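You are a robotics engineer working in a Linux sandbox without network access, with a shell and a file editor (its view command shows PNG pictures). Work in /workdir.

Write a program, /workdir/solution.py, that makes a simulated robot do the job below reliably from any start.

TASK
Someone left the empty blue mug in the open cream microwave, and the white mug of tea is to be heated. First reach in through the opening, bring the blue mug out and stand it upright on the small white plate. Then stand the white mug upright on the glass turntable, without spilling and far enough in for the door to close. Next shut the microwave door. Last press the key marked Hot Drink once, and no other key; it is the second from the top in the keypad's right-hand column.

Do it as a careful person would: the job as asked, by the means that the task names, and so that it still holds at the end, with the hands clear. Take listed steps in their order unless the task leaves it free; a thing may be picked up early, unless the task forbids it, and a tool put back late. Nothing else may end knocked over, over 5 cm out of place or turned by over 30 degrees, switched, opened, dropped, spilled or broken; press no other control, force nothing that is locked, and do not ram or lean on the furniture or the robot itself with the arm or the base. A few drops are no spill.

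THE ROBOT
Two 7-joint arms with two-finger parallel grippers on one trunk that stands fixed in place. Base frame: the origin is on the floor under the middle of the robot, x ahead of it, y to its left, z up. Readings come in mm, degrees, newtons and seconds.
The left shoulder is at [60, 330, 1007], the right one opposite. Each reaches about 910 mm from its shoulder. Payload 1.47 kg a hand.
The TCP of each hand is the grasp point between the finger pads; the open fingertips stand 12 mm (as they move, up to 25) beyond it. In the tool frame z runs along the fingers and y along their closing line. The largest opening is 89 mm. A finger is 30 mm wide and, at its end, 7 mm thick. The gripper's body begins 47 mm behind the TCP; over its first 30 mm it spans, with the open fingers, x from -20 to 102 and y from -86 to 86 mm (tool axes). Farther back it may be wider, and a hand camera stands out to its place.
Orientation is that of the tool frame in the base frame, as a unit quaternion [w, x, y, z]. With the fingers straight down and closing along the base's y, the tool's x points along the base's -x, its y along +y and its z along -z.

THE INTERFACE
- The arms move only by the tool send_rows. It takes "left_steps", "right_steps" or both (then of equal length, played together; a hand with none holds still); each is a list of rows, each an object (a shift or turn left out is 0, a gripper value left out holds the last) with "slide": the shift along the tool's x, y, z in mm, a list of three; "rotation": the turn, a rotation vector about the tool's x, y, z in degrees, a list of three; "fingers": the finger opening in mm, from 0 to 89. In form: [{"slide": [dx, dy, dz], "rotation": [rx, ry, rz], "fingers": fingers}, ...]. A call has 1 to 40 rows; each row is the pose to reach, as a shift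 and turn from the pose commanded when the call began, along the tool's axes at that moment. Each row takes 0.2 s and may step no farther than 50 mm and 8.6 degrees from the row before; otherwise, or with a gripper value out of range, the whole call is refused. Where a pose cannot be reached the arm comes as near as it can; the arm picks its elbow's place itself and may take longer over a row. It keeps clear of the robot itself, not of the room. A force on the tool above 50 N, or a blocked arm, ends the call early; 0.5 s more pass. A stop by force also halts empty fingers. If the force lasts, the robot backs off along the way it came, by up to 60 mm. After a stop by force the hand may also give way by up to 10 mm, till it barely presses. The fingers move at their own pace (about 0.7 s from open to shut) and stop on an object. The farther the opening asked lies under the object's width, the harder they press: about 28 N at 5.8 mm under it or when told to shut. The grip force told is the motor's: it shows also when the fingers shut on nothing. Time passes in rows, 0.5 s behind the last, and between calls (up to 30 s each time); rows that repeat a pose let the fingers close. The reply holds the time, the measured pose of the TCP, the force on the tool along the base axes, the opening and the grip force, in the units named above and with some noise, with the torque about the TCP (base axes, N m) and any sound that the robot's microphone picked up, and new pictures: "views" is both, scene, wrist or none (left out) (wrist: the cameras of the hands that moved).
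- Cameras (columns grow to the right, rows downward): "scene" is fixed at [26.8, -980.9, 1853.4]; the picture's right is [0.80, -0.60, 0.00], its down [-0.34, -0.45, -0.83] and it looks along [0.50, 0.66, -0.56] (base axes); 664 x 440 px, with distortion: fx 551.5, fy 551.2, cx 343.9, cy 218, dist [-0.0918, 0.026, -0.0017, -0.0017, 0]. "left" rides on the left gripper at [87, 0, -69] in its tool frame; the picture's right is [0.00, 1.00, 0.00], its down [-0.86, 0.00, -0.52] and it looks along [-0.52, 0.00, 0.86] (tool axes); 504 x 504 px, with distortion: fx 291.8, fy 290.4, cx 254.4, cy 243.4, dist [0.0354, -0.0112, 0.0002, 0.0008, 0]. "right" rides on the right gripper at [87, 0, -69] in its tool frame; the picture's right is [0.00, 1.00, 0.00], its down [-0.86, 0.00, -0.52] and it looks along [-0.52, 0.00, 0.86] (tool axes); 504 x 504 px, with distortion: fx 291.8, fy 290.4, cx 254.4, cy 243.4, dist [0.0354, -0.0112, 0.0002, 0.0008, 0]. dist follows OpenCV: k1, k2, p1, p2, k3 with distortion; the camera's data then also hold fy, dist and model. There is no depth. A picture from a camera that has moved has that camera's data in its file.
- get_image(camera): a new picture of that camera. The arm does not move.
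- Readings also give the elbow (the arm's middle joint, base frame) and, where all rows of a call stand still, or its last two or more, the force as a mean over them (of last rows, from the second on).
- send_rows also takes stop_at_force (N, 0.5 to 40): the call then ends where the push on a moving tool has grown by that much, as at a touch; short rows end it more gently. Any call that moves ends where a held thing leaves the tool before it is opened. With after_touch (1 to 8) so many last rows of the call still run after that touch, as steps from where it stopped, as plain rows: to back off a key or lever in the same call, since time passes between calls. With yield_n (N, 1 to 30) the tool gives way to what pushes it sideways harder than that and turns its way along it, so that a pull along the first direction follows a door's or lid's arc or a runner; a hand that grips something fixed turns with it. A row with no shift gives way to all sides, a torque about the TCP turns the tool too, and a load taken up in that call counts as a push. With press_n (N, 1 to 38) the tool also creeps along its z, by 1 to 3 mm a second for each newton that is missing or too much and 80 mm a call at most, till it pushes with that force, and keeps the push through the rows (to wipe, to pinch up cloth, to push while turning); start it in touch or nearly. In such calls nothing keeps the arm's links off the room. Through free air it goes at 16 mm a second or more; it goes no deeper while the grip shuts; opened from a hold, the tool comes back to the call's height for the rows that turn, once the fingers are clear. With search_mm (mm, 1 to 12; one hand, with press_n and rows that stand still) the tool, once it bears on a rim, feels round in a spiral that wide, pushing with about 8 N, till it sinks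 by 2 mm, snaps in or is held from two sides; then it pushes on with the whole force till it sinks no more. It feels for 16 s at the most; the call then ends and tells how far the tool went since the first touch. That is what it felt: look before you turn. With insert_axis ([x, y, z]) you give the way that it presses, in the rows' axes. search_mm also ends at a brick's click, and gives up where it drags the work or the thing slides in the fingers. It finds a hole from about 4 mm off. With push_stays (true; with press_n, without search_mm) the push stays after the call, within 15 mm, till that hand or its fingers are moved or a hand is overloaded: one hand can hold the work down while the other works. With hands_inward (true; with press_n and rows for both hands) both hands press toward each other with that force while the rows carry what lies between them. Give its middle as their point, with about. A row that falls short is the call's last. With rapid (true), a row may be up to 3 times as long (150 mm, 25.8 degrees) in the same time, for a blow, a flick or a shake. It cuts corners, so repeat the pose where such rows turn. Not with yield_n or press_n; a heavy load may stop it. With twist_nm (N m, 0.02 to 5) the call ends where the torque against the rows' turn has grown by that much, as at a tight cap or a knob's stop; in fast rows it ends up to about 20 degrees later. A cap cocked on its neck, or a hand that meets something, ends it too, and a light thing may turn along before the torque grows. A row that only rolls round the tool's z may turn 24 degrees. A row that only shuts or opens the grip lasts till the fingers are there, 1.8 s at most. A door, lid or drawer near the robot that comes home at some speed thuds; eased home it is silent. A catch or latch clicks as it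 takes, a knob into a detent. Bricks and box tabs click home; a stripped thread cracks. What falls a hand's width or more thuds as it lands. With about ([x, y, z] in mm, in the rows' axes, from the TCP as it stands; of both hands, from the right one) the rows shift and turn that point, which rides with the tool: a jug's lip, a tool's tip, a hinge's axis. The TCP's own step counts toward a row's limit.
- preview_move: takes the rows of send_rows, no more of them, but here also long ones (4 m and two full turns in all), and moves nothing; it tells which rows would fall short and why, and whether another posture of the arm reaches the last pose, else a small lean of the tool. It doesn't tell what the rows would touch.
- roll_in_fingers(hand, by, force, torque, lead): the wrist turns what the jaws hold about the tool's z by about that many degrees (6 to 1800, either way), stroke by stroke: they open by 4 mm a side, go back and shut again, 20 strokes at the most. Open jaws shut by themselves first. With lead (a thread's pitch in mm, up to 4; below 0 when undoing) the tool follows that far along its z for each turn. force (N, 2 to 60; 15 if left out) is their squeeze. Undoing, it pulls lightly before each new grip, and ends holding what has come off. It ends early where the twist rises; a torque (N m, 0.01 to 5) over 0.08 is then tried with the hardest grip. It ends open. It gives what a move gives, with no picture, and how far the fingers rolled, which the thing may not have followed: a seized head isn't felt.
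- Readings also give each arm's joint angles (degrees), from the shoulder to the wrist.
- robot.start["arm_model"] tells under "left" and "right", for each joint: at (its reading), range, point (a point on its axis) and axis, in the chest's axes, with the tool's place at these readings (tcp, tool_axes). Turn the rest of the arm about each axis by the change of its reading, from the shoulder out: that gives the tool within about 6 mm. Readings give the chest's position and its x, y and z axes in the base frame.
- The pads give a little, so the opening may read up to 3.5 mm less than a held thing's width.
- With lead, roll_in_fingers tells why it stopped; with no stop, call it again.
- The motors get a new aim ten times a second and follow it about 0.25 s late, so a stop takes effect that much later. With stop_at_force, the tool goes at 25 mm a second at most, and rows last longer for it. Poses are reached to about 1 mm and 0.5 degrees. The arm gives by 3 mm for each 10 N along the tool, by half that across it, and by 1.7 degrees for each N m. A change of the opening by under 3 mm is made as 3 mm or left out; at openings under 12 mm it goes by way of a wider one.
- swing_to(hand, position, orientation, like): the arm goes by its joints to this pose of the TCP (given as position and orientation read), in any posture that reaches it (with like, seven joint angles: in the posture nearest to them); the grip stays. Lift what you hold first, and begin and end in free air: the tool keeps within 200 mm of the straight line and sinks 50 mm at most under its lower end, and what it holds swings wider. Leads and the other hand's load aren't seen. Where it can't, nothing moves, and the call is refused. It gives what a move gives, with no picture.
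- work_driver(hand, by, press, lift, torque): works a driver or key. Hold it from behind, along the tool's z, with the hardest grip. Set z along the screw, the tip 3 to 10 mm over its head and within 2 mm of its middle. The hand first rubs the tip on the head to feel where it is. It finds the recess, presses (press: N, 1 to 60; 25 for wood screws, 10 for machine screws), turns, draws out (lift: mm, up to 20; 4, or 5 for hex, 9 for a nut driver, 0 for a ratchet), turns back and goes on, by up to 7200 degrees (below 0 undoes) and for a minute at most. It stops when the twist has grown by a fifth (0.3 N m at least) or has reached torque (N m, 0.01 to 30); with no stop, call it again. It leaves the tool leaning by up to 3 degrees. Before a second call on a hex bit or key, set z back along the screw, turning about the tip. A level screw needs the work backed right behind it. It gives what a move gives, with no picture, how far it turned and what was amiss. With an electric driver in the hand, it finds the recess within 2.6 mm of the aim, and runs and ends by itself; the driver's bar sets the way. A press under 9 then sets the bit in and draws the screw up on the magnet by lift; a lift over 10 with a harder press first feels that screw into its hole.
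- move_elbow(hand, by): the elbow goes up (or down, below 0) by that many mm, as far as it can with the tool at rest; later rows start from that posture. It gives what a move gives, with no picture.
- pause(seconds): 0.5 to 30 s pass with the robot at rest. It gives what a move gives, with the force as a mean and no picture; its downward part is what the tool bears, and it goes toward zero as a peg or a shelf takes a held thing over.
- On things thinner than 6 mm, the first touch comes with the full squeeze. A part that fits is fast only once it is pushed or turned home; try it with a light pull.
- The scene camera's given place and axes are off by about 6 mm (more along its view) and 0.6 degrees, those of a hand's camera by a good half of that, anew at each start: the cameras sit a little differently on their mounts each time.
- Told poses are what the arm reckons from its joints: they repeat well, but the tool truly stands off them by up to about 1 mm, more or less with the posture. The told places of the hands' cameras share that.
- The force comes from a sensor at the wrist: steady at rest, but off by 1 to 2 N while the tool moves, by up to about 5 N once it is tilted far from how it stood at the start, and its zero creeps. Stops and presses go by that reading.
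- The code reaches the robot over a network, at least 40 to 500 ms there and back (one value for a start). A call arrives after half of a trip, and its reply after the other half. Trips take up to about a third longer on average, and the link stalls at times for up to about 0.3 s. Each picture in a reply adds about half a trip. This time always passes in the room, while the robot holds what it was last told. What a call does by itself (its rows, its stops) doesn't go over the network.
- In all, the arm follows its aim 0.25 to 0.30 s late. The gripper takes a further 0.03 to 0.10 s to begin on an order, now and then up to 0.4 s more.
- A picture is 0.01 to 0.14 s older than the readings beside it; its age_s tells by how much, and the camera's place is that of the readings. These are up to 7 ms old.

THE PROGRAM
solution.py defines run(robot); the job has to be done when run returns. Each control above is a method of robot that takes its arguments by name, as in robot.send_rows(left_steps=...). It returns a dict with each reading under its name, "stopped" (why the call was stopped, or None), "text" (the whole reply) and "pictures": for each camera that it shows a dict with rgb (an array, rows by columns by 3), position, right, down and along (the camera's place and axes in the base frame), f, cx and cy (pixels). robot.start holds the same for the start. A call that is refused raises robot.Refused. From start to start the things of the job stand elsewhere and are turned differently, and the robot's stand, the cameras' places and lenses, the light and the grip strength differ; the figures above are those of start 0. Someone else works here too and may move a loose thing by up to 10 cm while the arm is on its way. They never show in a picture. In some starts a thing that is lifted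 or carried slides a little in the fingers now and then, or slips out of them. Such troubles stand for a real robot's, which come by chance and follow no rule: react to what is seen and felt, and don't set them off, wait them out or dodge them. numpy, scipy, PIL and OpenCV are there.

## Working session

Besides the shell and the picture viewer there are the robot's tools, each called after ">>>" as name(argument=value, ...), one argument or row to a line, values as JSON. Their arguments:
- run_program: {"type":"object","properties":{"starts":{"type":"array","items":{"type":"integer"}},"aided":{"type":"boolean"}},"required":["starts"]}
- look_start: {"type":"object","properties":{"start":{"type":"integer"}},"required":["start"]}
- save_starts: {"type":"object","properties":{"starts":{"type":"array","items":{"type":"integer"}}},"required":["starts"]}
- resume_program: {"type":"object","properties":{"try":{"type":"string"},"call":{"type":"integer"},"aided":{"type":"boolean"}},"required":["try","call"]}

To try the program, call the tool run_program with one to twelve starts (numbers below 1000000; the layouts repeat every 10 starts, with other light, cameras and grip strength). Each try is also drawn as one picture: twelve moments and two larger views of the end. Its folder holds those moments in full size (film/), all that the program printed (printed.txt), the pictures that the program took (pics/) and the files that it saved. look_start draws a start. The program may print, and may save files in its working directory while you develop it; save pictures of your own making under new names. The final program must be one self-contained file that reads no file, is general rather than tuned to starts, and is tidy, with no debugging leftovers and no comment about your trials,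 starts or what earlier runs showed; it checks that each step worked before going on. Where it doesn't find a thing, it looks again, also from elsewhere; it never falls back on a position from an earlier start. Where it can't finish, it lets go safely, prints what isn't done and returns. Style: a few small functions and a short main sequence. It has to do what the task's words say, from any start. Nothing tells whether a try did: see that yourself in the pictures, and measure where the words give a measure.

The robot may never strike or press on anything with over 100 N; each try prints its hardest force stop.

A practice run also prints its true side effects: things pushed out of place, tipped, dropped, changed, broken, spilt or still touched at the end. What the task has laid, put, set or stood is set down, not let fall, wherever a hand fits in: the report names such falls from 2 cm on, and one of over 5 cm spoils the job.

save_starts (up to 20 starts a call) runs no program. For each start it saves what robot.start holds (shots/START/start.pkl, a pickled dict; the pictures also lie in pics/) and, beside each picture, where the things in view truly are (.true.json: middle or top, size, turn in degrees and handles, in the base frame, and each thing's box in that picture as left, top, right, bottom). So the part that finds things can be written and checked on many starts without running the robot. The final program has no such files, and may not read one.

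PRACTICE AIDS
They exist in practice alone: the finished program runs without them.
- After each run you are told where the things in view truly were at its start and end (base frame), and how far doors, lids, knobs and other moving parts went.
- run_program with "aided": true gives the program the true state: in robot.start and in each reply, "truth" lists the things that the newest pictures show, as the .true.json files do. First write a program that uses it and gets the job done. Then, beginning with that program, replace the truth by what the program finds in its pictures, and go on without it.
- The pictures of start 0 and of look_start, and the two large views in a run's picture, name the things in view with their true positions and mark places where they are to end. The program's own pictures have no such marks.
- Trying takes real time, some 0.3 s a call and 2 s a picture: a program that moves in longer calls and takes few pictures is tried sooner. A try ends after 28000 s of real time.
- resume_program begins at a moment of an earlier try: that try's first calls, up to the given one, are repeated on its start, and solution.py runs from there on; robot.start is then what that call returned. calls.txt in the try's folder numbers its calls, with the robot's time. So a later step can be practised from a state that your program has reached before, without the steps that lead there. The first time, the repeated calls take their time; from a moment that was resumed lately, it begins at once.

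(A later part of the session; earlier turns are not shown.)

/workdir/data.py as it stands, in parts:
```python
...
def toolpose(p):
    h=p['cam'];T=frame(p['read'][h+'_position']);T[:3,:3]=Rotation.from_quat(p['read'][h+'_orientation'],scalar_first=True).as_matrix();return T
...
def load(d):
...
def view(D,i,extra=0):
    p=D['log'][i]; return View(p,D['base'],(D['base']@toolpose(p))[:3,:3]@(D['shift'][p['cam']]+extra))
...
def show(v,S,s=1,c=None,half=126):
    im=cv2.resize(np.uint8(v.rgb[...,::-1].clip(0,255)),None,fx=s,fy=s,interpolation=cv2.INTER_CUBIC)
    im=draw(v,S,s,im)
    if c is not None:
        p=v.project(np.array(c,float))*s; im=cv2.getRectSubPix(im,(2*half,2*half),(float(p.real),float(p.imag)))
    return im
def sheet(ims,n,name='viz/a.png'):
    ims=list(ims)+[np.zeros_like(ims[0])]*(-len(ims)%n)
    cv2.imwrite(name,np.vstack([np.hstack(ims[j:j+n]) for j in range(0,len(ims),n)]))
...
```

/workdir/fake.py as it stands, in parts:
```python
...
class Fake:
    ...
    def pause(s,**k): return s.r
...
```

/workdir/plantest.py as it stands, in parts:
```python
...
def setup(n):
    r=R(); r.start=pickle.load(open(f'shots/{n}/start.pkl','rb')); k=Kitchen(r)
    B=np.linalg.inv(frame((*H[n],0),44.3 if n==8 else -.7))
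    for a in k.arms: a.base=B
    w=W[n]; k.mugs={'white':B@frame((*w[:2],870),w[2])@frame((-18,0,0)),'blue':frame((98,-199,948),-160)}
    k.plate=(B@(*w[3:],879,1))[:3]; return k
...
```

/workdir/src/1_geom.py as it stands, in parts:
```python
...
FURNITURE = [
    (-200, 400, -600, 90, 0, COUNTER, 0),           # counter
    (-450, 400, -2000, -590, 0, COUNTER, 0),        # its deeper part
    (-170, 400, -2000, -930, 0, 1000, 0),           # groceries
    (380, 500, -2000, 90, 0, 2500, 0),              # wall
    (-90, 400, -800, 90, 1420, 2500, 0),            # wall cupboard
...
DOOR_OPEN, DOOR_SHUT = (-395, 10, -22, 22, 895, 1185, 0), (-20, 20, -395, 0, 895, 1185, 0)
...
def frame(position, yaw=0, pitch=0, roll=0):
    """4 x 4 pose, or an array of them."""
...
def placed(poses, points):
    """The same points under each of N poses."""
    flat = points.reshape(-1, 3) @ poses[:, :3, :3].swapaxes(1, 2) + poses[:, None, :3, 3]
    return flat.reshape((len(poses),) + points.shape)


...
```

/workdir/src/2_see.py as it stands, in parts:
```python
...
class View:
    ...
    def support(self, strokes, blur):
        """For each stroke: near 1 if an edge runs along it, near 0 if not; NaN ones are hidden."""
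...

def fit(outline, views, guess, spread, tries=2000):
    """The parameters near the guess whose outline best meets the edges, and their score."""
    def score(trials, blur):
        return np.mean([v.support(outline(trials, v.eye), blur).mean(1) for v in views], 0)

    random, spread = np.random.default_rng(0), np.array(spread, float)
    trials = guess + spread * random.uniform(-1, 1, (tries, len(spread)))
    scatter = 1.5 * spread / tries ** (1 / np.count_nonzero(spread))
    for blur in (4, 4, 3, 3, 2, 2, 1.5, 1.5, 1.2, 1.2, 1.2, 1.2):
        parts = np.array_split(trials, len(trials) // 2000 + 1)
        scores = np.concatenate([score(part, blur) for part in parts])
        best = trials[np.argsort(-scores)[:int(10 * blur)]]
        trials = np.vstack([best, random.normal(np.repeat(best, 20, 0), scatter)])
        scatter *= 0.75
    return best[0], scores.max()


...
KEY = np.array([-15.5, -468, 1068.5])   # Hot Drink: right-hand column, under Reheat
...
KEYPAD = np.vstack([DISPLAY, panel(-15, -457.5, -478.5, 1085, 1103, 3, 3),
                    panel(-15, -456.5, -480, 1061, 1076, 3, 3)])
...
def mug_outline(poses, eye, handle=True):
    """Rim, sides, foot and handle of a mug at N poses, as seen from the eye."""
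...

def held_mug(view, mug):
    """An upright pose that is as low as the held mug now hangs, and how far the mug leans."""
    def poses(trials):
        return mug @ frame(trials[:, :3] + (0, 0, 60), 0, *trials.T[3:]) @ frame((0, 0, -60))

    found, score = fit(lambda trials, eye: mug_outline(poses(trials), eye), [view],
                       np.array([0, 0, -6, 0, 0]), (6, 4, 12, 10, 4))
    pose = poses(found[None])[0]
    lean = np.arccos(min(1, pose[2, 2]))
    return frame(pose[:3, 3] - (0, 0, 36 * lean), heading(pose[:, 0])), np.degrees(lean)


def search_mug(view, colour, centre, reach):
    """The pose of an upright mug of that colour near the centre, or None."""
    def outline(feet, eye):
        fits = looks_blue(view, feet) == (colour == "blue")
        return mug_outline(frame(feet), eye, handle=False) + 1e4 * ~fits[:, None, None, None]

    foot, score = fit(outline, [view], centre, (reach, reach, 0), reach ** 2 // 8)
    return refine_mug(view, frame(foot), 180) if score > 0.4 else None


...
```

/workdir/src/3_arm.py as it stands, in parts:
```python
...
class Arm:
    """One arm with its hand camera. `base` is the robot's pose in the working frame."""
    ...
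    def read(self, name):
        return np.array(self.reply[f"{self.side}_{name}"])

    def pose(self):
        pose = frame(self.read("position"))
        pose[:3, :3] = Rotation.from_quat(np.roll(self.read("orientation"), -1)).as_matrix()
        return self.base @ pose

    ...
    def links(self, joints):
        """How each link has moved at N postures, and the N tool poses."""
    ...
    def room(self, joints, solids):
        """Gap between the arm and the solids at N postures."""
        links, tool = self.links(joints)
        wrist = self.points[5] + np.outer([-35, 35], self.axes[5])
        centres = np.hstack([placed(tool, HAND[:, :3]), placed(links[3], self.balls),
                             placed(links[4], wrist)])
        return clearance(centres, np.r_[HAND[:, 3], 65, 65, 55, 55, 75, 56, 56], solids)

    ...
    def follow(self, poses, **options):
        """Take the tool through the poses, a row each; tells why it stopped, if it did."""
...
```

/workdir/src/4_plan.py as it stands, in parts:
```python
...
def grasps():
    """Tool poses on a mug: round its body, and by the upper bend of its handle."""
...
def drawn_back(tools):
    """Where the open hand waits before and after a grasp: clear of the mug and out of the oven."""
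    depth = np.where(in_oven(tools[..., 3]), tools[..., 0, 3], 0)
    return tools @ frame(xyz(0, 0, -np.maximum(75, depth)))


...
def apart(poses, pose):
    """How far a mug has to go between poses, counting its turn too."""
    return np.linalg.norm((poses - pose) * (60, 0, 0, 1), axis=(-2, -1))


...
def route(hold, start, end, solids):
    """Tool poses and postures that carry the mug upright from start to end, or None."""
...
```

>>> run_program(
  starts=[7,19,8],
  aided=true,
)

```text
start 7: the program ran to its end; ended at 434 s after 197 calls; force stops 0; side effects: none; picture: runs/012_start7/film.png
truly, at the start (base frame, mm): mug middle [863.0, 194.0, 996.0], turned -160.0 degrees; side plate middle [931.0, -291.0, 880.0], turned -130.0 degrees; mug middle [656.0, -118.0, 917.0], turned 146.0 degrees; microwave door middle [587.0, 397.0, 1039.0], turned to 90.0 degrees (shut 0.0, open 100.0); hot drink key middle [764.0, -67.0, 1068.0], slid to -0.0 (shut 0.0, open 1.0); reheat key middle [764.0, -67.0, 1094.0], slid to -0.0 (shut 0.0, open 1.0); power level key middle [765.0, -30.0, 1096.0], slid to -0.0 (shut 0.0, open 1.0); three key middle [764.0, -44.0, 1076.0], slid to -0.0 (shut 0.0, open 1.0); two key middle [765.0, -30.0, 1076.0], slid to -0.0 (shut 0.0, open 1.0); one key middle [765.0, -16.0, 1076.0], slid to -0.0 (shut 0.0, open 1.0); six key middle [764.0, -44.0, 1056.0], slid to -0.0 (shut 0.0, open 1.0); soup key middle [764.0, -67.0, 1045.0], slid to -0.0 (shut 0.0, open 1.0); five key middle [765.0, -30.0, 1056.0], slid to -0.0 (shut 0.0, open 1.0); four key middle [765.0, -16.0, 1056.0], slid to -0.0 (shut 0.0, open 1.0); nine key middle [764.0, -44.0, 1035.0], slid to -0.0 (shut 0.0, open 1.0); baked potato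 key middle [764.0, -67.0, 1023.0], slid to -0.0 (shut 0.0, open 1.0)
truly, at the end (base frame, mm): mug middle [912.0, -290.0, 924.0], turned 179.0 degrees; side plate middle [931.0, -291.0, 880.0], turned -130.0 degrees; mug middle [927.0, 212.0, 996.0], turned 11.0 degrees; microwave door middle [788.0, 204.0, 1039.0], turned to 0.0 degrees (shut 0.0, open 100.0); hot drink key middle [764.0, -67.0, 1068.0], slid to -0.0 (shut 0.0, open 1.0); soup key middle [764.0, -67.0, 1045.0], slid to -0.0 (shut 0.0, open 1.0); reheat key middle [764.0, -67.0, 1094.0], slid to -0.0 (shut 0.0, open 1.0); three key middle [764.0, -44.0, 1076.0], slid to -0.0 (shut 0.0, open 1.0); six key middle [764.0, -44.0, 1056.0], slid to -0.0 (shut 0.0, open 1.0); two key middle [765.0, -30.0, 1076.0], slid to -0.0 (shut 0.0, open 1.0); five key middle [765.0, -30.0, 1056.0], slid to -0.0 (shut 0.0, open 1.0); nine key middle [764.0, -44.0, 1035.0], slid to -0.0 (shut 0.0, open 1.0); baked potato key middle [764.0, -67.0, 1023.0], slid to -0.0 (shut 0.0, open 1.0); power level key middle [765.0, -30.0, 1096.0], slid to -0.0 (shut 0.0, open 1.0); eight key middle [765.0, -30.0, 1035.0], slid to -0.0 (shut 0.0, open 1.0); one key middle [765.0, -16.0, 1076.0], slid to -0.0 (shut 0.0, open 1.0)
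truly, parts that move: microwave door turns from 0 (shut) to 100 (open) degrees: 90 at the start, -0 to 92.5 on the way, 0 at the end; hot drink key slides from 0 (shut) to 1 (open) mm: -0 at the start, -0 to -0 on the way, -0 at the end; reheat key slides from 0 (shut) to 1 (open) mm: -0 at the start, -0 to -0 on the way, -0 at the end; power level key slides from 0 (shut) to 1 (open) mm: -0 at the start, -0 to -0 on the way, -0 at the end; three key slides from 0 (shut) to 1 (open) mm: -0 at the start, -0 to -0 on the way, -0 at the end; two key slides from 0 (shut) to 1 (open) mm: -0 at the start, -0 to -0 on the way, -0 at the end; one key slides from 0 (shut) to 1 (open) mm: -0 at the start, -0 to -0 on the way, -0 at the end; six key slides from 0 (shut) to 1 (open) mm: -0 at the start, -0 to -0 on the way, -0 at the end
Taking a new hold: no way on with the mug

start 19: the program ran to its end; ended at 45 s after 23 calls; force stops 0; side effects: none; picture: runs/012_start19/film.png
truly, at the start (base frame, mm): mug middle [763.0, 294.0, 996.0], turned -160.0 degrees; side plate middle [935.0, -266.0, 880.0], turned -176.0 degrees; mug middle [574.0, -90.0, 917.0], turned -97.0 degrees; microwave door middle [487.0, 497.0, 1039.0], turned to 90.0 degrees (shut 0.0, open 100.0); hot drink key middle [664.0, 33.0, 1068.0], slid to -0.0 (shut 0.0, open 1.0); reheat key middle [664.0, 33.0, 1094.0], slid to -0.0 (shut 0.0, open 1.0); power level key middle [665.0, 70.0, 1096.0], slid to -0.0 (shut 0.0, open 1.0); three key middle [664.0, 56.0, 1076.0], slid to -0.0 (shut 0.0, open 1.0); two key middle [665.0, 70.0, 1076.0], slid to -0.0 (shut 0.0, open 1.0); soup key middle [664.0, 33.0, 1045.0], slid to -0.0 (shut 0.0, open 1.0); six key middle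 [664.0, 56.0, 1056.0], slid to -0.0 (shut 0.0, open 1.0); one key middle [665.0, 84.0, 1076.0], slid to -0.0 (shut 0.0, open 1.0); five key middle [665.0, 70.0, 1056.0], slid to -0.0 (shut 0.0, open 1.0); nine key middle [664.0, 56.0, 1035.0], slid to -0.0 (shut 0.0, open 1.0); four key middle [665.0, 84.0, 1056.0], slid to -0.0 (shut 0.0, open 1.0); baked potato key middle [664.0, 33.0, 1023.0], slid to -0.0 (shut 0.0, open 1.0)
truly, at the end (base frame, mm): mug middle [763.0, 294.0, 996.0], turned -160.0 degrees; side plate middle [935.0, -266.0, 880.0], turned -176.0 degrees; mug middle [574.0, -90.0, 917.0], turned -97.0 degrees; microwave door middle [487.0, 497.0, 1039.0], turned to 90.0 degrees (shut 0.0, open 100.0); hot drink key middle [664.0, 33.0, 1068.0], slid to -0.0 (shut 0.0, open 1.0)
truly, parts that move: microwave door turns from 0 (shut) to 100 (open) degrees: 90 at the start, 90 to 90 on the way, 90 at the end; hot drink key slides from 0 (shut) to 1 (open) mm: -0 at the start, -0 to -0 on the way, -0 at the end; reheat key slides from 0 (shut) to 1 (open) mm: -0 at the start, -0 to -0 on the way, -0 at the end; power level key slides from 0 (shut) to 1 (open) mm: -0 at the start, -0 to -0 on the way, -0 at the end; three key slides from 0 (shut) to 1 (open) mm: -0 at the start, -0 to -0 on the way, -0 at the end; two key slides from 0 (shut) to 1 (open) mm: -0 at the start, -0 to -0 on the way, -0 at the end; soup key slides from 0 (shut) to 1 (open) mm: -0 at the start, -0 to -0 on the way, -0 at the end; six key slides from 0 (shut) to 1 (open) mm: -0 at the start, -0 to -0 on the way, -0 at the end
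Not done: it found no way there; nothing moved

start 8: the program ran to its end; ended at 53 s after 23 calls; force stops 0; side effects: none; picture: runs/012_start8/film.png
truly, at the start (base frame, mm): mug middle [473.0, 747.0, 996.0], turned -115.0 degrees; side plate middle [915.0, 371.0, 880.0], turned -114.0 degrees; mug middle [565.0, 324.0, 917.0], turned 113.0 degrees; microwave door middle [134.0, 696.0, 1039.0], turned to 90.0 degrees (shut 0.0, open 100.0); hot drink key middle [588.0, 493.0, 1068.0], slid to -0.0 (shut 0.0, open 1.0)
truly, at the end (base frame, mm): mug middle [473.0, 747.0, 996.0], turned -115.0 degrees; side plate middle [915.0, 371.0, 880.0], turned -114.0 degrees; mug middle [565.0, 324.0, 917.0], turned 113.0 degrees; microwave door middle [134.0, 696.0, 1039.0], turned to 90.0 degrees (shut 0.0, open 100.0); hot drink key middle [588.0, 493.0, 1068.0], slid to -0.0 (shut 0.0, open 1.0); reheat key middle [588.0, 493.0, 1094.0], slid to -0.0 (shut 0.0, open 1.0); power level key middle [562.0, 519.0, 1096.0], slid to -0.0 (shut 0.0, open 1.0); oats key middle [588.0, 493.0, 977.0], slid to -0.0 (shut 0.0, open 1.0); steam veg key middle [588.0, 493.0, 954.0], slid to -0.0 (shut 0.0, open 1.0); defrost key middle [562.0, 519.0, 992.0], slid to -0.0 (shut 0.0, open 1.0); melt key middle [588.0, 493.0, 931.0], slid to -0.0 (shut 0.0, open 1.0); start key middle [562.0, 519.0, 951.0], slid to -0.0 (shut 0.0, open 1.0); stop key middle [562.0, 519.0, 930.0], slid to -0.0 (shut 0.0, open 1.0); microwave middle [552.0, 773.0, 1024.0], turned -46.0 degrees
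truly, parts that move: microwave door turns from 0 (shut) to 100 (open) degrees: 90 at the start, 90 to 90 on the way, 90 at the end; hot drink key slides from 0 (shut) to 1 (open) mm: -0 at the start, -0 to -0 on the way, -0 at the end; power level key slides from 0 (shut) to 1 (open) mm: -0 at the start, -0 to -0 on the way, -0 at the end; one key slides from 0 (shut) to 1 (open) mm: -0 at the start, -0 to -0 on the way, -0 at the end; two key slides from 0 (shut) to 1 (open) mm: -0 at the start, -0 to -0 on the way, -0 at the end; three key slides from 0 (shut) to 1 (open) mm: -0 at the start, -0 to -0 on the way, -0 at the end; reheat key slides from 0 (shut) to 1 (open) mm: -0 at the start, -0 to -0 on the way, -0 at the end; four key slides from 0 (shut) to 1 (open) mm: -0 at the start, -0 to -0 on the way, -0 at the end
Not done: no free way for the left arm
```

```bash
cd /workdir; cat > tr.sh <<'E'
sed 's/  */ /g; s/stopped in row \([0-9]*\) ([a-z]* TOUCH/touch\1/; s/\[ /[/g; s/stops so far: [0-9]*//' /workdir/runs/$1/trace.txt | cut -c1-${2:-170}
E
bash tr.sh 012_start7 | sed -n '/# door/,$p'
```

```text
 # door [inf inf inf inf inf inf -2.6 -2.6 0.6 -0.5 inf inf -3. -3. -3. -3. -2.6 -3. ]
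172 swing l 367.4 [704 82 1162] [24 10 2 112 22 -15 -11] F [1.8 -1.4 1.9] w 88.8 0.0 
173 swing l 369.1 [543 7 1262] [31 -15 3 117 25 14 -8] F [2. -1.7 0.5] w 88.8 0.0 
174 swing l 371.1 [444 394 1317] [-15 -45 -1 122 19 51 -18] F [1.3 -1.4 2. ] w 88.8 0.0 
175 swing l 372.8 [462 512 1252] [-36 -27 0 110 28 67 -46] F [1. -1.2 1.8] w 88.8 0.1 
176 send_ l 374.3 [463 511 1252] [-36 -27 0 110 28 67 -46] F [1.1 -1.1 1.8] w 0.0 22.9 
177 send_ l 378.1 [463 511 1177] [-35 -30 0 125 30 56 -50] F [0.8 -1.1 1.6] w 0.0 22.3 
178 send_ l 382.9 [445 418 1178] [-32 -41 5 132 32 59 -49] F [1.1 -1. 1.5] w 0.0 22.7 
179 send_ l 388.1 [461 310 1177] [-26 -42 13 132 36 59 -45] F [0.8 -0.9 1.3] w 0.0 22.7 
180 swing l 389.4 [461 310 1176] [-6 -41 0 133 22 53 -35] F [1.1 -1.1 1.4] w 0.0 22.5 
181 send_ l 394.6 [513 214 1177] [0 -31 8 129 26 42 -32] F [1. -0.8 1.1] w 0.0 22.9 
182 swing l 395.8 [512 214 1176] [11 -31 0 130 18 40 -26] F [1.1 -1.1 1.2] w 0.0 22.7 
183 send_ l 401.0 [592 139 1174] [13 -14 6 121 18 25 -22] F [1.6 -1.2 1.2] w 0.0 23.0 
184 send_ l 406.2 [695 97 1172] [12 6 8 103 3 16 -4] F [1.5 -1.1 1.6] w 0.0 22.7 
185 send_ l 412.6 [739 95 1172] [12 14 8 93 3 18 -6] F [-1.9 -1.1 1.5] w 0.0 22.3 heard: click touch28; the commanded pose now lies on the row's line, as far along as the
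186 send_ l 414.3 [670 96 1171] [13 1 8 109 3 14 -3] F [1.8 -1.4 1.7] w 0.0 22.8 
187 send_ l 415.8 [670 96 1171] [13 2 8 109 3 14 -3] F [1.7 -1.3 1.6] w 88.8 0.1 
188 swing l 418.7 [675 -3 1108] [29 15 3 94 -34 31 44] F [1.1 -1.4 1.6] w 88.8 0.1 
189 swing l 420.6 [693 -76 1102] [42 29 0 78 -72 47 91] F [1.6 -1.3 2.4] w 88.8 0.0 
190 PIC 48 l
 # fit press_key [-1.7 0.8 0.7 0. ] 0.68
191 send_ l 422.8 [693 -76 1102] [42 29 0 78 -72 47 91] F [1.3 -1.5 2.5] w 0.0 22.4 
192 send_ l 424.3 [721 -68 1068] [40 34 -2 76 -74 43 93] F [1.2 -1.5 2.6] w 0.0 22.7 
193 PIC 49 l
194 send_ l 430.1 [714 -68 1067] [41 33 -2 78 -74 43 94] F [1.3 -1.5 2.9] w 0.0 22.7 a touch in row 19; it went on from row 23 heard: click
195 send_ l 431.6 [651 -68 1068] [46 23 -2 91 -77 46 101] F [1.5 -1.6 2.4] w 0.0 22.5 
196 send_ l 433.2 [651 -68 1069] [46 23 -2 91 -77 46 101] F [1.2 -1.6 2.6] w 88.8 0.0 
197 PIC 50 l
```

```bash
cd /workdir; cat > src/x_key.py <<'E'
def run(robot):
    a=Arm.__new__(Arm); a.robot=robot; a.side='left'; a.base=np.eye(4); a.reply=robot.pause(seconds=0.5)
    P=a.pose()
    for d in (10,11,12,13,14,15,16,17,18,15,13,0):
        a.follow(np.array([frame((d,0,0))@P]*3)); print(d,a.read('position'),a.read('contact_force'),[l for l in a.reply['text'].split('\n') if 'heard' in l])
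    print(a.reply.keys())
E
cp solution.py /tmp/sol.py; cat src/1_geom.py src/2_see.py src/3_arm.py src/x_key.py > solution.py
cat > t2.py <<'E'
__name__="x"; exec(open("data.py").read())
D=load('runs/012_start7'); ims=[]
for i in(48,49,50):
    v=view(D,i); ims.append(show(v,KEYPAD,1.2,KEY,200))
sheet(ims,3)
E
rm -f viz/a.png; python t2.py; bash tr.sh 012_start19 | tail -4;  bash tr.sh 012_start8 | tail -5; bash tr.sh 012_start7 120 | grep -E "plan|hang|leant|no route" | tr '\n' ' ' | sed 's/# plan/\n plan/g; s/# hang//g; s/# no route[^#]*/./g'
```

```text
 # fit search_plate [258.8 -762.8 870. 0. ] 0.91
 # plan blue left -1 [71.3 0. 61.5] [-1. 0. -0.2] [-115. -410. 870.] 180.0
22 swing l 44.7 [272 -291 1314] [72 5 1 81 -8 40 18] F [0.3 0.4 -0.9] w 88.9 0.0 
23 swing_to REFUSED it found no way there; nothing moved
 # no route left 56 [101.1 -200.2 948. ] [136.2 -783.1 879. ]
 # no route left 55 [101.1 -200.2 948. ] [136.2 -783.1 879. ]
 # no route left 56 [101.1 -200.2 948. ] [136.2 -783.1 879. ]
 # no route left 55 [101.1 -200.2 948. ] [136.2 -783.1 879. ]
 # plan blue left -1 [71. 0. 63.6] [-1. 0. -0.3] [136.2 -783.1 879. ] 160.0
 
 plan blue left -1 [71.3 0. 61.5] [-1. 0. -0.2] [-115. -330. 870.] 180.0   [-0.4 -0.2 1.5] 1.0   [-1.8 -1.1 1.3] 0.2   [-4.1 -0.4 -2.8] 2.0   [-3.2 -1.2 -3. ] 1.9  
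 plan blue right -1 [70.7 0. 65.7] [-0.9 0. -0.3] [149.6 -691.2 879. ] 180.0   [-12.4 0.2 -22.7] 11.7   [-0. 0.2 -0. ] 11.8   [0.4 -0. 0. ] 11.6  
 plan blue right -1 [70.7 0. 65.7] [-0.9 0. -0.3] [149.9 -691.2 879. ] 180.0   [-0.3 -0.6 -0.8] 0.6   [0.2 -1.5 -0.9] 0.7   [-0.7 -0.6 -0.8] 0.7   [-1.1 -1. -0.9] 0.7   [-0.4 -0.8 -1.3] 0.6  ......
```

>>> resume_program(
  try="012_start7",
  call=192,
)

```text
start 7: the program ran to its end; ended at 442 s after 13 calls; force stops 0; side effects: none; picture: runs/013_start7/film.png
truly, at the start (base frame, mm): mug middle [863.0, 194.0, 996.0], turned -160.0 degrees; side plate middle [931.0, -291.0, 880.0], turned -130.0 degrees; mug middle [656.0, -118.0, 917.0], turned 146.0 degrees; microwave door middle [587.0, 397.0, 1039.0], turned to 90.0 degrees (shut 0.0, open 100.0); hot drink key middle [764.0, -67.0, 1068.0], slid to -0.0 (shut 0.0, open 1.0); reheat key middle [764.0, -67.0, 1094.0], slid to -0.0 (shut 0.0, open 1.0); power level key middle [765.0, -30.0, 1096.0], slid to -0.0 (shut 0.0, open 1.0); three key middle [764.0, -44.0, 1076.0], slid to -0.0 (shut 0.0, open 1.0); two key middle [765.0, -30.0, 1076.0], slid to -0.0 (shut 0.0, open 1.0); one key middle [765.0, -16.0, 1076.0], slid to -0.0 (shut 0.0, open 1.0); six key middle [764.0, -44.0, 1056.0], slid to -0.0 (shut 0.0, open 1.0); soup key middle [764.0, -67.0, 1045.0], slid to -0.0 (shut 0.0, open 1.0); five key middle [765.0, -30.0, 1056.0], slid to -0.0 (shut 0.0, open 1.0); four key middle [765.0, -16.0, 1056.0], slid to -0.0 (shut 0.0, open 1.0); nine key middle [764.0, -44.0, 1035.0], slid to -0.0 (shut 0.0, open 1.0); baked potato key middle [764.0, -67.0, 1023.0], slid to -0.0 (shut 0.0, open 1.0)
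truly, at the end (base frame, mm): mug middle [912.0, -290.0, 924.0], turned 179.0 degrees; side plate middle [931.0, -291.0, 880.0], turned -130.0 degrees; mug middle [927.0, 212.0, 996.0], turned 11.0 degrees; microwave door middle [788.0, 204.0, 1039.0], turned to 0.0 degrees (shut 0.0, open 100.0); hot drink key middle [764.0, -67.0, 1068.0], slid to -0.0 (shut 0.0, open 1.0); soup key middle [764.0, -67.0, 1045.0], slid to -0.0 (shut 0.0, open 1.0); reheat key middle [764.0, -67.0, 1094.0], slid to -0.0 (shut 0.0, open 1.0); three key middle [764.0, -44.0, 1076.0], slid to -0.0 (shut 0.0, open 1.0); six key middle [764.0, -44.0, 1056.0], slid to -0.0 (shut 0.0, open 1.0); two key middle [765.0, -30.0, 1076.0], slid to -0.0 (shut 0.0, open 1.0); five key middle [765.0, -30.0, 1056.0], slid to -0.0 (shut 0.0, open 1.0); nine key middle [764.0, -44.0, 1035.0], slid to -0.0 (shut 0.0, open 1.0); baked potato key middle [764.0, -67.0, 1023.0], slid to -0.0 (shut 0.0, open 1.0); power level key middle [765.0, -30.0, 1096.0], slid to -0.0 (shut 0.0, open 1.0); eight key middle [765.0, -30.0, 1035.0], slid to -0.0 (shut 0.0, open 1.0); one key middle [765.0, -16.0, 1076.0], slid to -0.0 (shut 0.0, open 1.0)
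truly, parts that move: microwave door turns from 0 (shut) to 100 (open) degrees: 90 at the start, -0 to 92.5 on the way, 0 at the end; hot drink key slides from 0 (shut) to 1 (open) mm: -0 at the start, -0 to 0.9 on the way, -0 at the end; reheat key slides from 0 (shut) to 1 (open) mm: -0 at the start, -0 to -0 on the way, -0 at the end; power level key slides from 0 (shut) to 1 (open) mm: -0 at the start, -0 to -0 on the way, -0 at the end; three key slides from 0 (shut) to 1 (open) mm: -0 at the start, -0 to -0 on the way, -0 at the end; two key slides from 0 (shut) to 1 (open) mm: -0 at the start, -0 to -0 on the way, -0 at the end; one key slides from 0 (shut) to 1 (open) mm: -0 at the start, -0 to -0 on the way, -0 at the end; six key slides from 0 (shut) to 1 (open) mm: -0 at the start, -0 to -0 on the way, -0 at the end
10 [ 730.9  -67.7 1067.6] [ 1.2 -1.5  2.6] []
11 [ 732.2  -67.5 1068.6] [ 1.4 -1.6  2.4] []
12 [ 733.8  -67.4 1067.8] [ 1.2 -1.4  2.6] []
13 [ 733.8  -67.5 1067.7] [ 1.2 -1.5  2.6] []
14 [ 734.8  -67.6 1067.9] [ 0.7 -1.7  2.9] []
15 [ 735.8  -67.5 1067.9] [-0.6 -1.2  2.5] ['heard: click']
16 [ 736.3  -67.5 1067.9] [-1.8 -0.7  2.2] []
17 [ 736.3  -67.4 1068. ] [-8.   1.3  1.4] []
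18 [ 736.4  -67.5 1068. ] [-12.2   3.    1.4] []
15 [ 736.4  -67.4 1067.9] [-11.9   2.9   1.5] []
13 [ 736.3  -67.4 1067.9] [-8.1  1.4  1.6] []
0 [ 724.3  -66.7 1068.2] [ 1.5 -1.3  2.5] []
dict_keys(['stopped', 'text', 'time', 'left_position', 'left_orientation', 'left_contact_force', 'left_mean force', 'left_moment', 'left_gripper_width', 'left_grasp_force', 'left_joint angles', 'left_elbow', 'right_position', 'right_orientation', 'right_contact_force', 'right_mean force', 'right_moment', 'right_gripper_width', 'right_grasp_force', 'right_joint angles', 'right_elbow', "left joints allow a turn about the tool's z of", 'chest position', 'chest axes', 'pictures'])
```

View /workdir/viz/a.png

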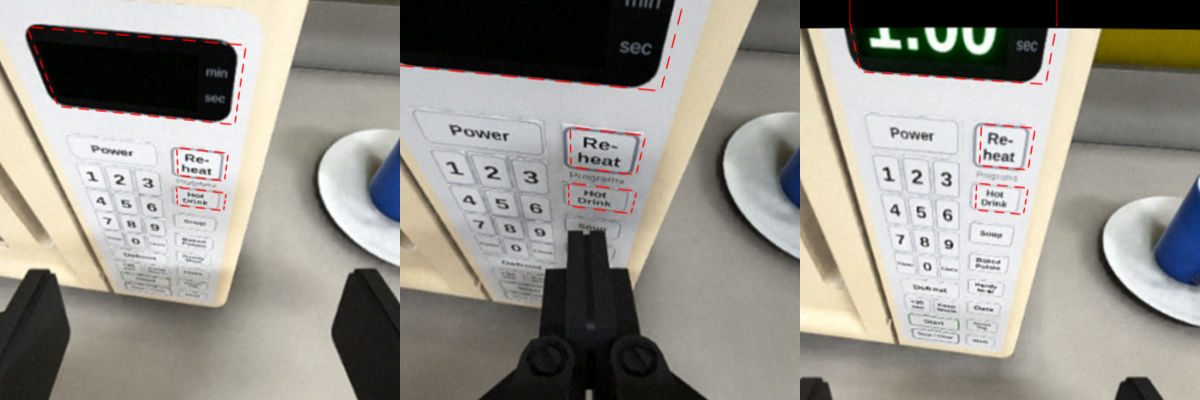

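```bash
cd /workdir; cat > sm.sh <<'E'
bash /workdir/tr.sh $1 200 | grep -E "plan|hang|leant|no route|REFUS|heard|left the|limit" | sed 's/.*# no route.*/./; s/^\([0-9]*\) s.* w [0-9.]* [0-9.]*/<\1>/; s/; the commanded.*//; s/\.0000*[0-9]*//; s/\.9999*[0-9]*//' | tr '\n' ' ' | sed 's/# plan/\n/g; s/# hang//g; s/  */ /g'; echo
E
bash sm.sh 012_start7 | tail -n +5; cat > gaps.py <<'E'
__name__='x'; exec(open('plantest.py').read()); import re
d=sys.argv[1]; k=setup(int(d.split('start')[1])%10); last={}
for l in open(f'runs/{d}/trace.txt'):
    if '# door' in l and len(sys.argv)<3: stop=4
    m=re.match(r'(\d+) (\w+) ([lr]) \S+ \[(.*?)\] \[(.*?)\]',l)
    if m:
        q=np.array(m[5].split(),float); a=k.arms[m[3]=='r']; Q=np.linspace(last.get(m[3],q),q,10); last[m[3]]=q
        g=a.room(Q,[DOOR_OPEN]).min(),a.room(Q,FURNITURE).min()
        if g[0]<25 or g[1]<12: print(m[1],m[2],m[3],m[4],q,np.round(g))
        if 'stop' in dir():
            stop-=1
            if stop<0: break
E
python gaps.py 012_start7
```

```text
 white right 1 [0. 0. 74.] [-0.5 0.3 -0.8] [-115. -570. 870.] -40 [2.4 1. -1.1] 1.6 [10.1 11.7 -8.1] 12.9 [10.5 1.8 5.1] 16.1 [-7.4 -9. -3.3] 7.2 [6.2 11.9 -0.2] 16.4 [4. 2.9 -46.6] 14.8 
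 white right 1 [0. 0. 74.] [-0. 0. -1.] [-119. -538.6 870. ] -40 [-1.5 -0.5 -0.9] 1.0 [-2.2 -1.3 -0.1] 0.5 
 white left -1 [-2. 0. 51.3] [1. -0. -0.2] [130. -192. 948.] 0.0 [-1. 0.1 0.2] 0.7 [-0.1 0.8 0.9] 0.3 [0.2 1.2 0.7] 0.8 [0.3 0.2 0.8] 0.4 [-2.6 0.2 -5.2] 1.6 <185> heard: click touch28 <194> a touch in row 19; it went on from row 23 heard: click 
165 send_ l  909  210 1014 [ 19.  61. -11.  63.  29. -24. -15.] [40. 11.]
170 send_ l  783  210 1028 [ 12.  35.   6. 106.  25. -44. -19.] [31. 10.]
```

```bash
cd /workdir; bash tr.sh 012_start7 130 | sed -n '/plan white right 1 .*-115/,/plan white right 1 .*-119/p' | grep -vE "fit|hang|no route"; bash tr.sh 012_start7 130 | sed -n '/^157 /,/^171 /p' | grep -vE "fit|hang"; cat > hv.py <<'E'
__name__="x"; exec(open("data.py").read())
D=load('runs/'+sys.argv[1]); s=float(sys.argv[2])
I=[int(i) for i in sys.argv[3:]]
sheet([cv2.resize(D['log'][i]['rgb'][...,::-1],None,fx=s,fy=s,interpolation=cv2.INTER_AREA) for i in I],min(len(I),int(1400/504/s)))
E
rm -f viz/a.png; python hv.py 012_start7 0.55 27 28 29 30 33
```

```text
 # plan white right 1 [0. 0. 74.] [-0.5 0.3 -0.8] [-115. -570. 870.] -40.00000000000002
101 swing r 219.1 [732 -320 1140] [-3 6 7 115 19 -5 -14] F [-0.4 -0.7 -0.3] w 88.3 0.0 
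102 swing r 221.6 [674 -93 1108] [18 8 4 103 -4 28 24] F [0. -0.1 -0.4] w 88.3 0.0 
103 swing r 223.3 [571 -7 1113] [33 9 7 91 -26 62 62] F [0. -0.5 -0.9] w 88.3 0.1 
104 swing r 225.1 [655 -87 1006] [35 42 -1 57 -33 90 105] F [-0.2 -0.4 -0.2] w 88.3 0.1 
105 PIC 29 r
106 send_ r 227.4 [655 -88 1005] [35 42 -1 57 -33 90 105] F [-0.6 -0.2 0.2] w 88.3 0.0 
107 send_ r 231.9 [671 -126 944] [32 40 -2 70 -34 79 107] F [-0.1 -0.3 -0.5] w 88.3 0.1 
108 send_ r 233.7 [671 -126 944] [32 40 -2 70 -34 78 107] F [0. 0.4 -0.6] w 78.7 27.5 
109 send_ r 235.1 [672 -128 959] [32 39 -2 68 -34 80 106] F [-0.2 -0.4 -4.2] w 78.7 27.6 
110 send_ r 237.7 [669 -137 962] [23 20 2 102 -42 44 80] F [-0.4 -0.2 -4.6] w 78.7 27.9 
111 PIC 30 r ('m', 653, -140, 935, -174, 0)
112 send_ r 240.8 [669 -147 962] [-5 14 22 116 -11 15 6] F [-0.2 0. -3.6] w 78.7 27.9 
113 swing r 242.3 [668 -148 962] [16 13 1 116 3 16 -4] F [-0.1 -0.1 -4. ] w 78.7 27.7 
114 PIC 31 r ('m', 659, -161, 935, -128, 0)
115 send_ r 244.9 [663 -140 967] [11 13 6 116 10 17 -17] F [0.1 -0.1 -3.9] w 78.7 27.8 
116 PIC 32 r ('m', 655, -154, 940, -121, 0)
117 send_ r 247.4 [652 -142 962] [10 11 7 119 12 16 -18] F [0.2 -0.4 -3.9] w 78.7 28.0 
118 PIC 33 r ('m', 644, -157, 935, -121, 0)
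119 send_ r 250.0 [660 -133 965] [12 13 6 116 10 17 -15] F [0.3 -0.3 -4.3] w 78.7 28.3 
120 PIC 34 r ('m', 652, -148, 938, -121, 0)
121 send_ r 252.7 [654 -144 965] [10 11 7 119 12 16 -18] F [-0.2 -0.1 -3.9] w 78.7 27.6 
122 PIC 35 r ('m', 645, -160, 938, -121, 0)
123 send_ r 256.3 [654 -145 985] [11 9 7 117 11 19 -17] F [0.1 -0.2 -3.7] w 78.7 27.9 
124 send_ r 257.7 [654 -145 986] [10 9 7 117 11 19 -17] F [-0.1 -0.1 -0.2] w 88.3 0.0 
125 send_ r 259.7 [614 -163 1047] [10 -3 6 121 12 28 -18] F [-0.1 -0.1 -0.7] w 88.3 0.1 
126 PIC 36 r ('m', 657, -153, 917, -108, 0)
 # plan white right 1 [0. 0. 74.] [-0. 0. -1.] [-119. -538.6 870. ] -40.00000000000002
157 PIC 42 l ('m', 678, -30, 937, -15, 1)
158 send_ l 336.3 [658 117 939] [31 36 -6 128 16 -64 -1] F [2.1 -2.1 -1.5] w 78.4 27.2 
159 PIC 43 l ('m', 678, 116, 935, 2, 0)
160 send_ l 339.7 [659 212 984] [28 26 -9 134 22 -60 -4] F [1.9 -1.7 -1.3] w 78.4 27.7 
161 PIC 44 l ('m', 679, 213, 980, 12, 0)
162 send_ l 346.9 [767 210 1015] [25 35 -11 111 20 -45 -6] F [1.7 -1.7 -1.1] w 78.4 27.4 
163 swing l 348.1 [766 211 1014] [18 34 -2 110 22 -46 -12] F [1.7 -1.9 -1.4] w 78.4 28.1 
164 PIC 45 l ('m', 787, 213, 1010, 12, 0)
165 send_ l 355.4 [909 210 1014] [19 61 -11 63 29 -24 -15] F [1.9 -1.9 -1.2] w 78.4 27.8 
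166 swing l 356.6 [909 210 1014] [16 61 -4 61 33 -24 -24] F [1.9 -1.8 -0.9] w 78.4 27.7 
167 PIC 46 l ('m', 928, 212, 1004, 11, 2)
168 send_ l 359.4 [910 210 1006] [16 62 -3 61 31 -26 -24] F [1.9 -1.6 0.9] w 78.4 28.3 touch6; the commanded pose now lies on the 
169 send_ l 360.6 [909 210 1006] [16 62 -4 61 32 -25 -24] F [2. -1.8 2.6] w 88.8 0.2 
170 send_ l 363.1 [783 210 1028] [12 35 6 106 25 -44 -19] F [2.1 -1.6 2.6] w 88.8 0.1 
171 PIC 47 l ('m', 927, 212, 996, 11, 0)
```

View /workdir/viz/a.png

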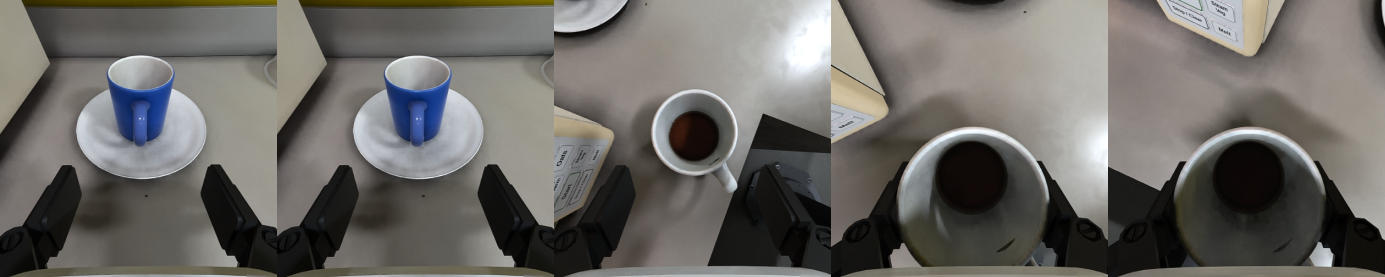

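```bash
cd /workdir; python - <<'E'
s=open('src/2_see.py').read()
a=s.index('def held_mug'); b=s.index('def search_mug')
s=s[:a]+'''def held_mug(view, mug, tool):
    """The pose of the mug in the hand, which may have slid or swung between the pads."""
    def slips(trials):
        return tool @ frame(trials[:, :3], 0, trials[:, 3]) @ np.linalg.inv(tool)

    def outline(trials, eye):
        return placed(slips(trials), strokes)

    strokes = mug_outline(mug[None], view.eye)[0]
    strokes = strokes[np.isfinite(strokes).all((1, 2))]
    fits = [fit(outline, [view], np.zeros(4), (size, 2, size, size), 300 * size, 0.004)
            for size in (1, 6, 16)]
    return slips(max(fits, key=lambda result: result[1])[0][None])[0] @ mug


'''+s[b:]
s=s.replace("def fit(outline, views, guess, spread, tries=2000):","def fit(outline, views, guess, spread, tries=2000, pull=0):")
s=s.replace('''        return np.mean([v.support(outline(trials, v.eye), blur).mean(1) for v in views], 0)
''','''        return (np.mean([v.support(outline(trials, v.eye), blur).mean(1) for v in views], 0)
                - pull * np.linalg.norm(trials - guess, axis=1))
''')
open('src/2_see.py','w').write(s)
E
cat > t5.py <<'E'
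__name__="x"; exec(open("data.py").read()); exec(open('src/4_plan.py').read())
np.set_printoptions(precision=1,suppress=True,linewidth=200)
_fit=fit
def fit(*a,**k):
    r=_fit(*a,**k); SC.append(round(r[1],2)); return r
SC=[]
for d in sys.argv[1:]:
    D=load('runs/'+d); G=None; prev=None
    for i,p in enumerate(D['log']):
        a=[t for t in p['truth'] if t['name']=='microwave door']
        if a and a[0]['centre']!=prev: prev=a[0]['centre']; print('door',p['n'],prev)
        T=D['base']@toolpose(p); w=p['read'][p['cam']+'_gripper_width']
        t=min([t for t in p['truth'] if t['name']=='mug'],key=lambda t:np.linalg.norm(toolpose(p)[:3,3]-t['centre']))
        if not 8<w<85: G=None; M0=D['base']@frame((*t['centre'][:2],t['foot_top_z'][0]),t['yaw'])@frame((-18,0,0)); T0=T; continue
        if G is None: G=min(grasps(),key=lambda g:apart(drawn_back(M0@g),T0)); print('grasp',G[:3,3],G[:3,2])
        SC=[]; m=held_mug(view(D,i),T@np.linalg.inv(G),T); l=np.arccos(min(1,m[2,2]))
        print('  ',i,'lean %.1f/%d low %.0f/%d'%(np.degrees(l),t['tilt'],m[2,3]-36*l,t['foot_top_z'][0]),*SC,end=';')
E
python t5.py 012_start7 011_start19
```

```text
door 4 [587.0, 397.0, 1039.0]
grasp [71.3  0.  61.5] [-1.   0.  -0.2]
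   9 lean 1.0/0 low 963/963 0.55 0.55 0.55;   10 lean 0.9/0 low 934/933 0.52 0.52 0.52;   11 lean 2.1/3 low 885/883 0.48 0.48 0.48;   12 lean 1.8/3 low 882/880 0.57 0.57 0.57;grasp [70.7  0.  65.7] [-0.9  0.  -0.3]
   15 lean 11.9/12 low 970/969 0.22 0.55 0.55;   16 lean 11.7/12 low 905/904 0.22 0.58 0.58;   17 lean 11.7/12 low 885/884 0.26 0.59 0.59;grasp [70.7  0.  65.7] [-0.9  0.  -0.3]
   22 lean 0.3/1 low 991/991 0.61 0.61 0.61;   23 lean 0.1/0 low 991/991 0.61 0.61 0.61;   24 lean 0.1/0 low 992/992 0.61 0.61 0.61;   25 lean 0.3/0 low 992/991 0.6 0.6 0.6;   26 lean 0.3/0 low 894/893 0.63 0.63 0.63;grasp [ 0.  0. 74.] [-0.5  0.3 -0.8]
   30 lean 1.0/0 low 887/887 0.59 0.59 0.59;   31 lean 1.0/0 low 887/888 0.5 0.51 0.51;   32 lean 1.0/0 low 892/892 0.54 0.54 0.54;   33 lean 0.6/0 low 887/887 0.55 0.55 0.55;   34 lean 0.5/0 low 891/890 0.54 0.54 0.54;   35 lean 0.6/0 low 891/891 0.54 0.54 0.53;grasp [ 0.  0. 74.] [-0.  0. -1.]
   38 lean 0.3/1 low 888/887 0.66 0.66 0.66;   39 lean 0.4/0 low 885/885 0.64 0.64 0.64;grasp [-2.   0.  51.3] [ 1.  -0.  -0.2]
   42 lean 0.4/1 low 890/888 0.6 0.6 0.6;   43 lean 0.3/0 low 889/887 0.57 0.59 0.58;   44 lean 0.3/0 low 934/932 0.55 0.55 0.55;   45 lean 0.2/0 low 963/962 0.56 0.57 0.57;door 167 [587.0, 406.0, 1039.0]
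   46 lean 1.3/2 low 958/955 0.38 0.46 0.5;door 190 [788.0, 204.0, 1039.0]
door 4 [487.0, 497.0, 1039.0]
grasp [71.3  0.  61.5] [-1.   0.  -0.2]
   8 lean 0.4/0 low 963/964 0.58 0.58 0.58;   9 lean 0.3/0 low 903/903 0.56 0.57 0.57;   10 lean 3.4/4 low 882/881 0.58 0.58 0.58;   11 lean 3.4/4 low 888/887 0.55 0.56 0.56;   12 lean 3.4/4 low 885/884 0.58 0.58 0.58;grasp [69.7  0.  72. ] [-0.8  0.  -0.6]
   15 lean 0.3/0 low 991/992 0.63 0.63 0.63;   16 lean 2.1/2 low 989/989 0.59 0.59 0.59;   17 lean 2.1/2 low 988/989 0.61 0.61 0.61;   18 lean 4.4/5 low 983/983 0.53 0.58 0.58;   19 lean 5.1/5 low 908/908 0.49 0.55 0.55;   20 lean 4.5/5 low 893/894 0.39 0.55 0.54;grasp [ 0.  0. 74.] [ 0. -0. -1.]
   23 lean 0.3/0 low 888/888 0.58 0.58 0.58;   24 lean 2.1/2 low 878/876 0.39 0.52 0.52;   25 lean 1.7/1 low 886/884 0.38 0.54 0.54;
```

```bash
cd /workdir; ls runs/012_start7/film/; python - <<'E'
__name__='x'; exec(open('plantest.py').read())
k=setup(7); a=k.arms[0]
for q in ([19,61,-11,63,29,-24,-15],[16,61,-4,61,33,-24,-24],[12,35,6,106,25,-44,-19],[18,34,-2,110,22,-46,-12]):
    q=np.array([q],float); L,T=a.links(q); print(a.room(q,[DOOR_OPEN]),placed(L[3],a.balls)[0].round().tolist())
print(a.points,a.axes)
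E
rm -f viz/a.png; python - <<'E'
import cv2,glob,numpy as np
f=sorted(glob.glob('/workdir/runs/012_start7/film/*'))
cv2.imwrite('/workdir/viz/a.png',np.hstack([cv2.imread(x) for x in f[9:11]]))
E
```

```text
00_0s.png
01_22s.png
02_45s.png
03_69s.png
04_93s.png
05_117s.png
06_151s.png
07_186s.png
08_245s.png
09_290s.png
10_367s.png
11_434s.png
[40.1] [[-463.0, -202.0, 1096.0], [-443.0, -115.0, 1111.0], [-203.0, -203.0, 1030.0], [-270.0, -195.0, 1074.0], [-345.0, -187.0, 1123.0]]
[31.2] [[-461.0, -194.0, 1100.0], [-440.0, -107.0, 1106.0], [-201.0, -206.0, 1036.0], [-268.0, -193.0, 1078.0], [-343.0, -178.0, 1125.0]]
[63.7] [[-530.0, -170.0, 1220.0], [-505.0, -84.0, 1214.0], [-309.0, -196.0, 1070.0], [-357.0, -179.0, 1132.0], [-410.0, -159.0, 1202.0]]
[74.9] [[-537.0, -183.0, 1220.0], [-512.0, -97.0, 1221.0], [-320.0, -194.0, 1062.0], [-366.0, -182.0, 1127.0], [-417.0, -169.0, 1199.0]]
[[  60.   329.9 1007. ]
 [  60.   329.9 1007. ]
 [  -6.3  399.1 1283.9]
 [  31.3  366.6 1301. ]
 [ 220.   209.9 1552.2]
 [ 220.   209.9 1552.2]
 [ 277.7  160.5 1455.2]] [[ 0.   0.  -1. ]
 [ 0.7  0.7  0. ]
 [ 0.2 -0.2 -0.9]
 [ 0.7  0.7 -0. ]
 [-0.6  0.5 -0.5]
 [ 0.6  0.8 -0. ]
 [ 0.   0.   1. ]]
```

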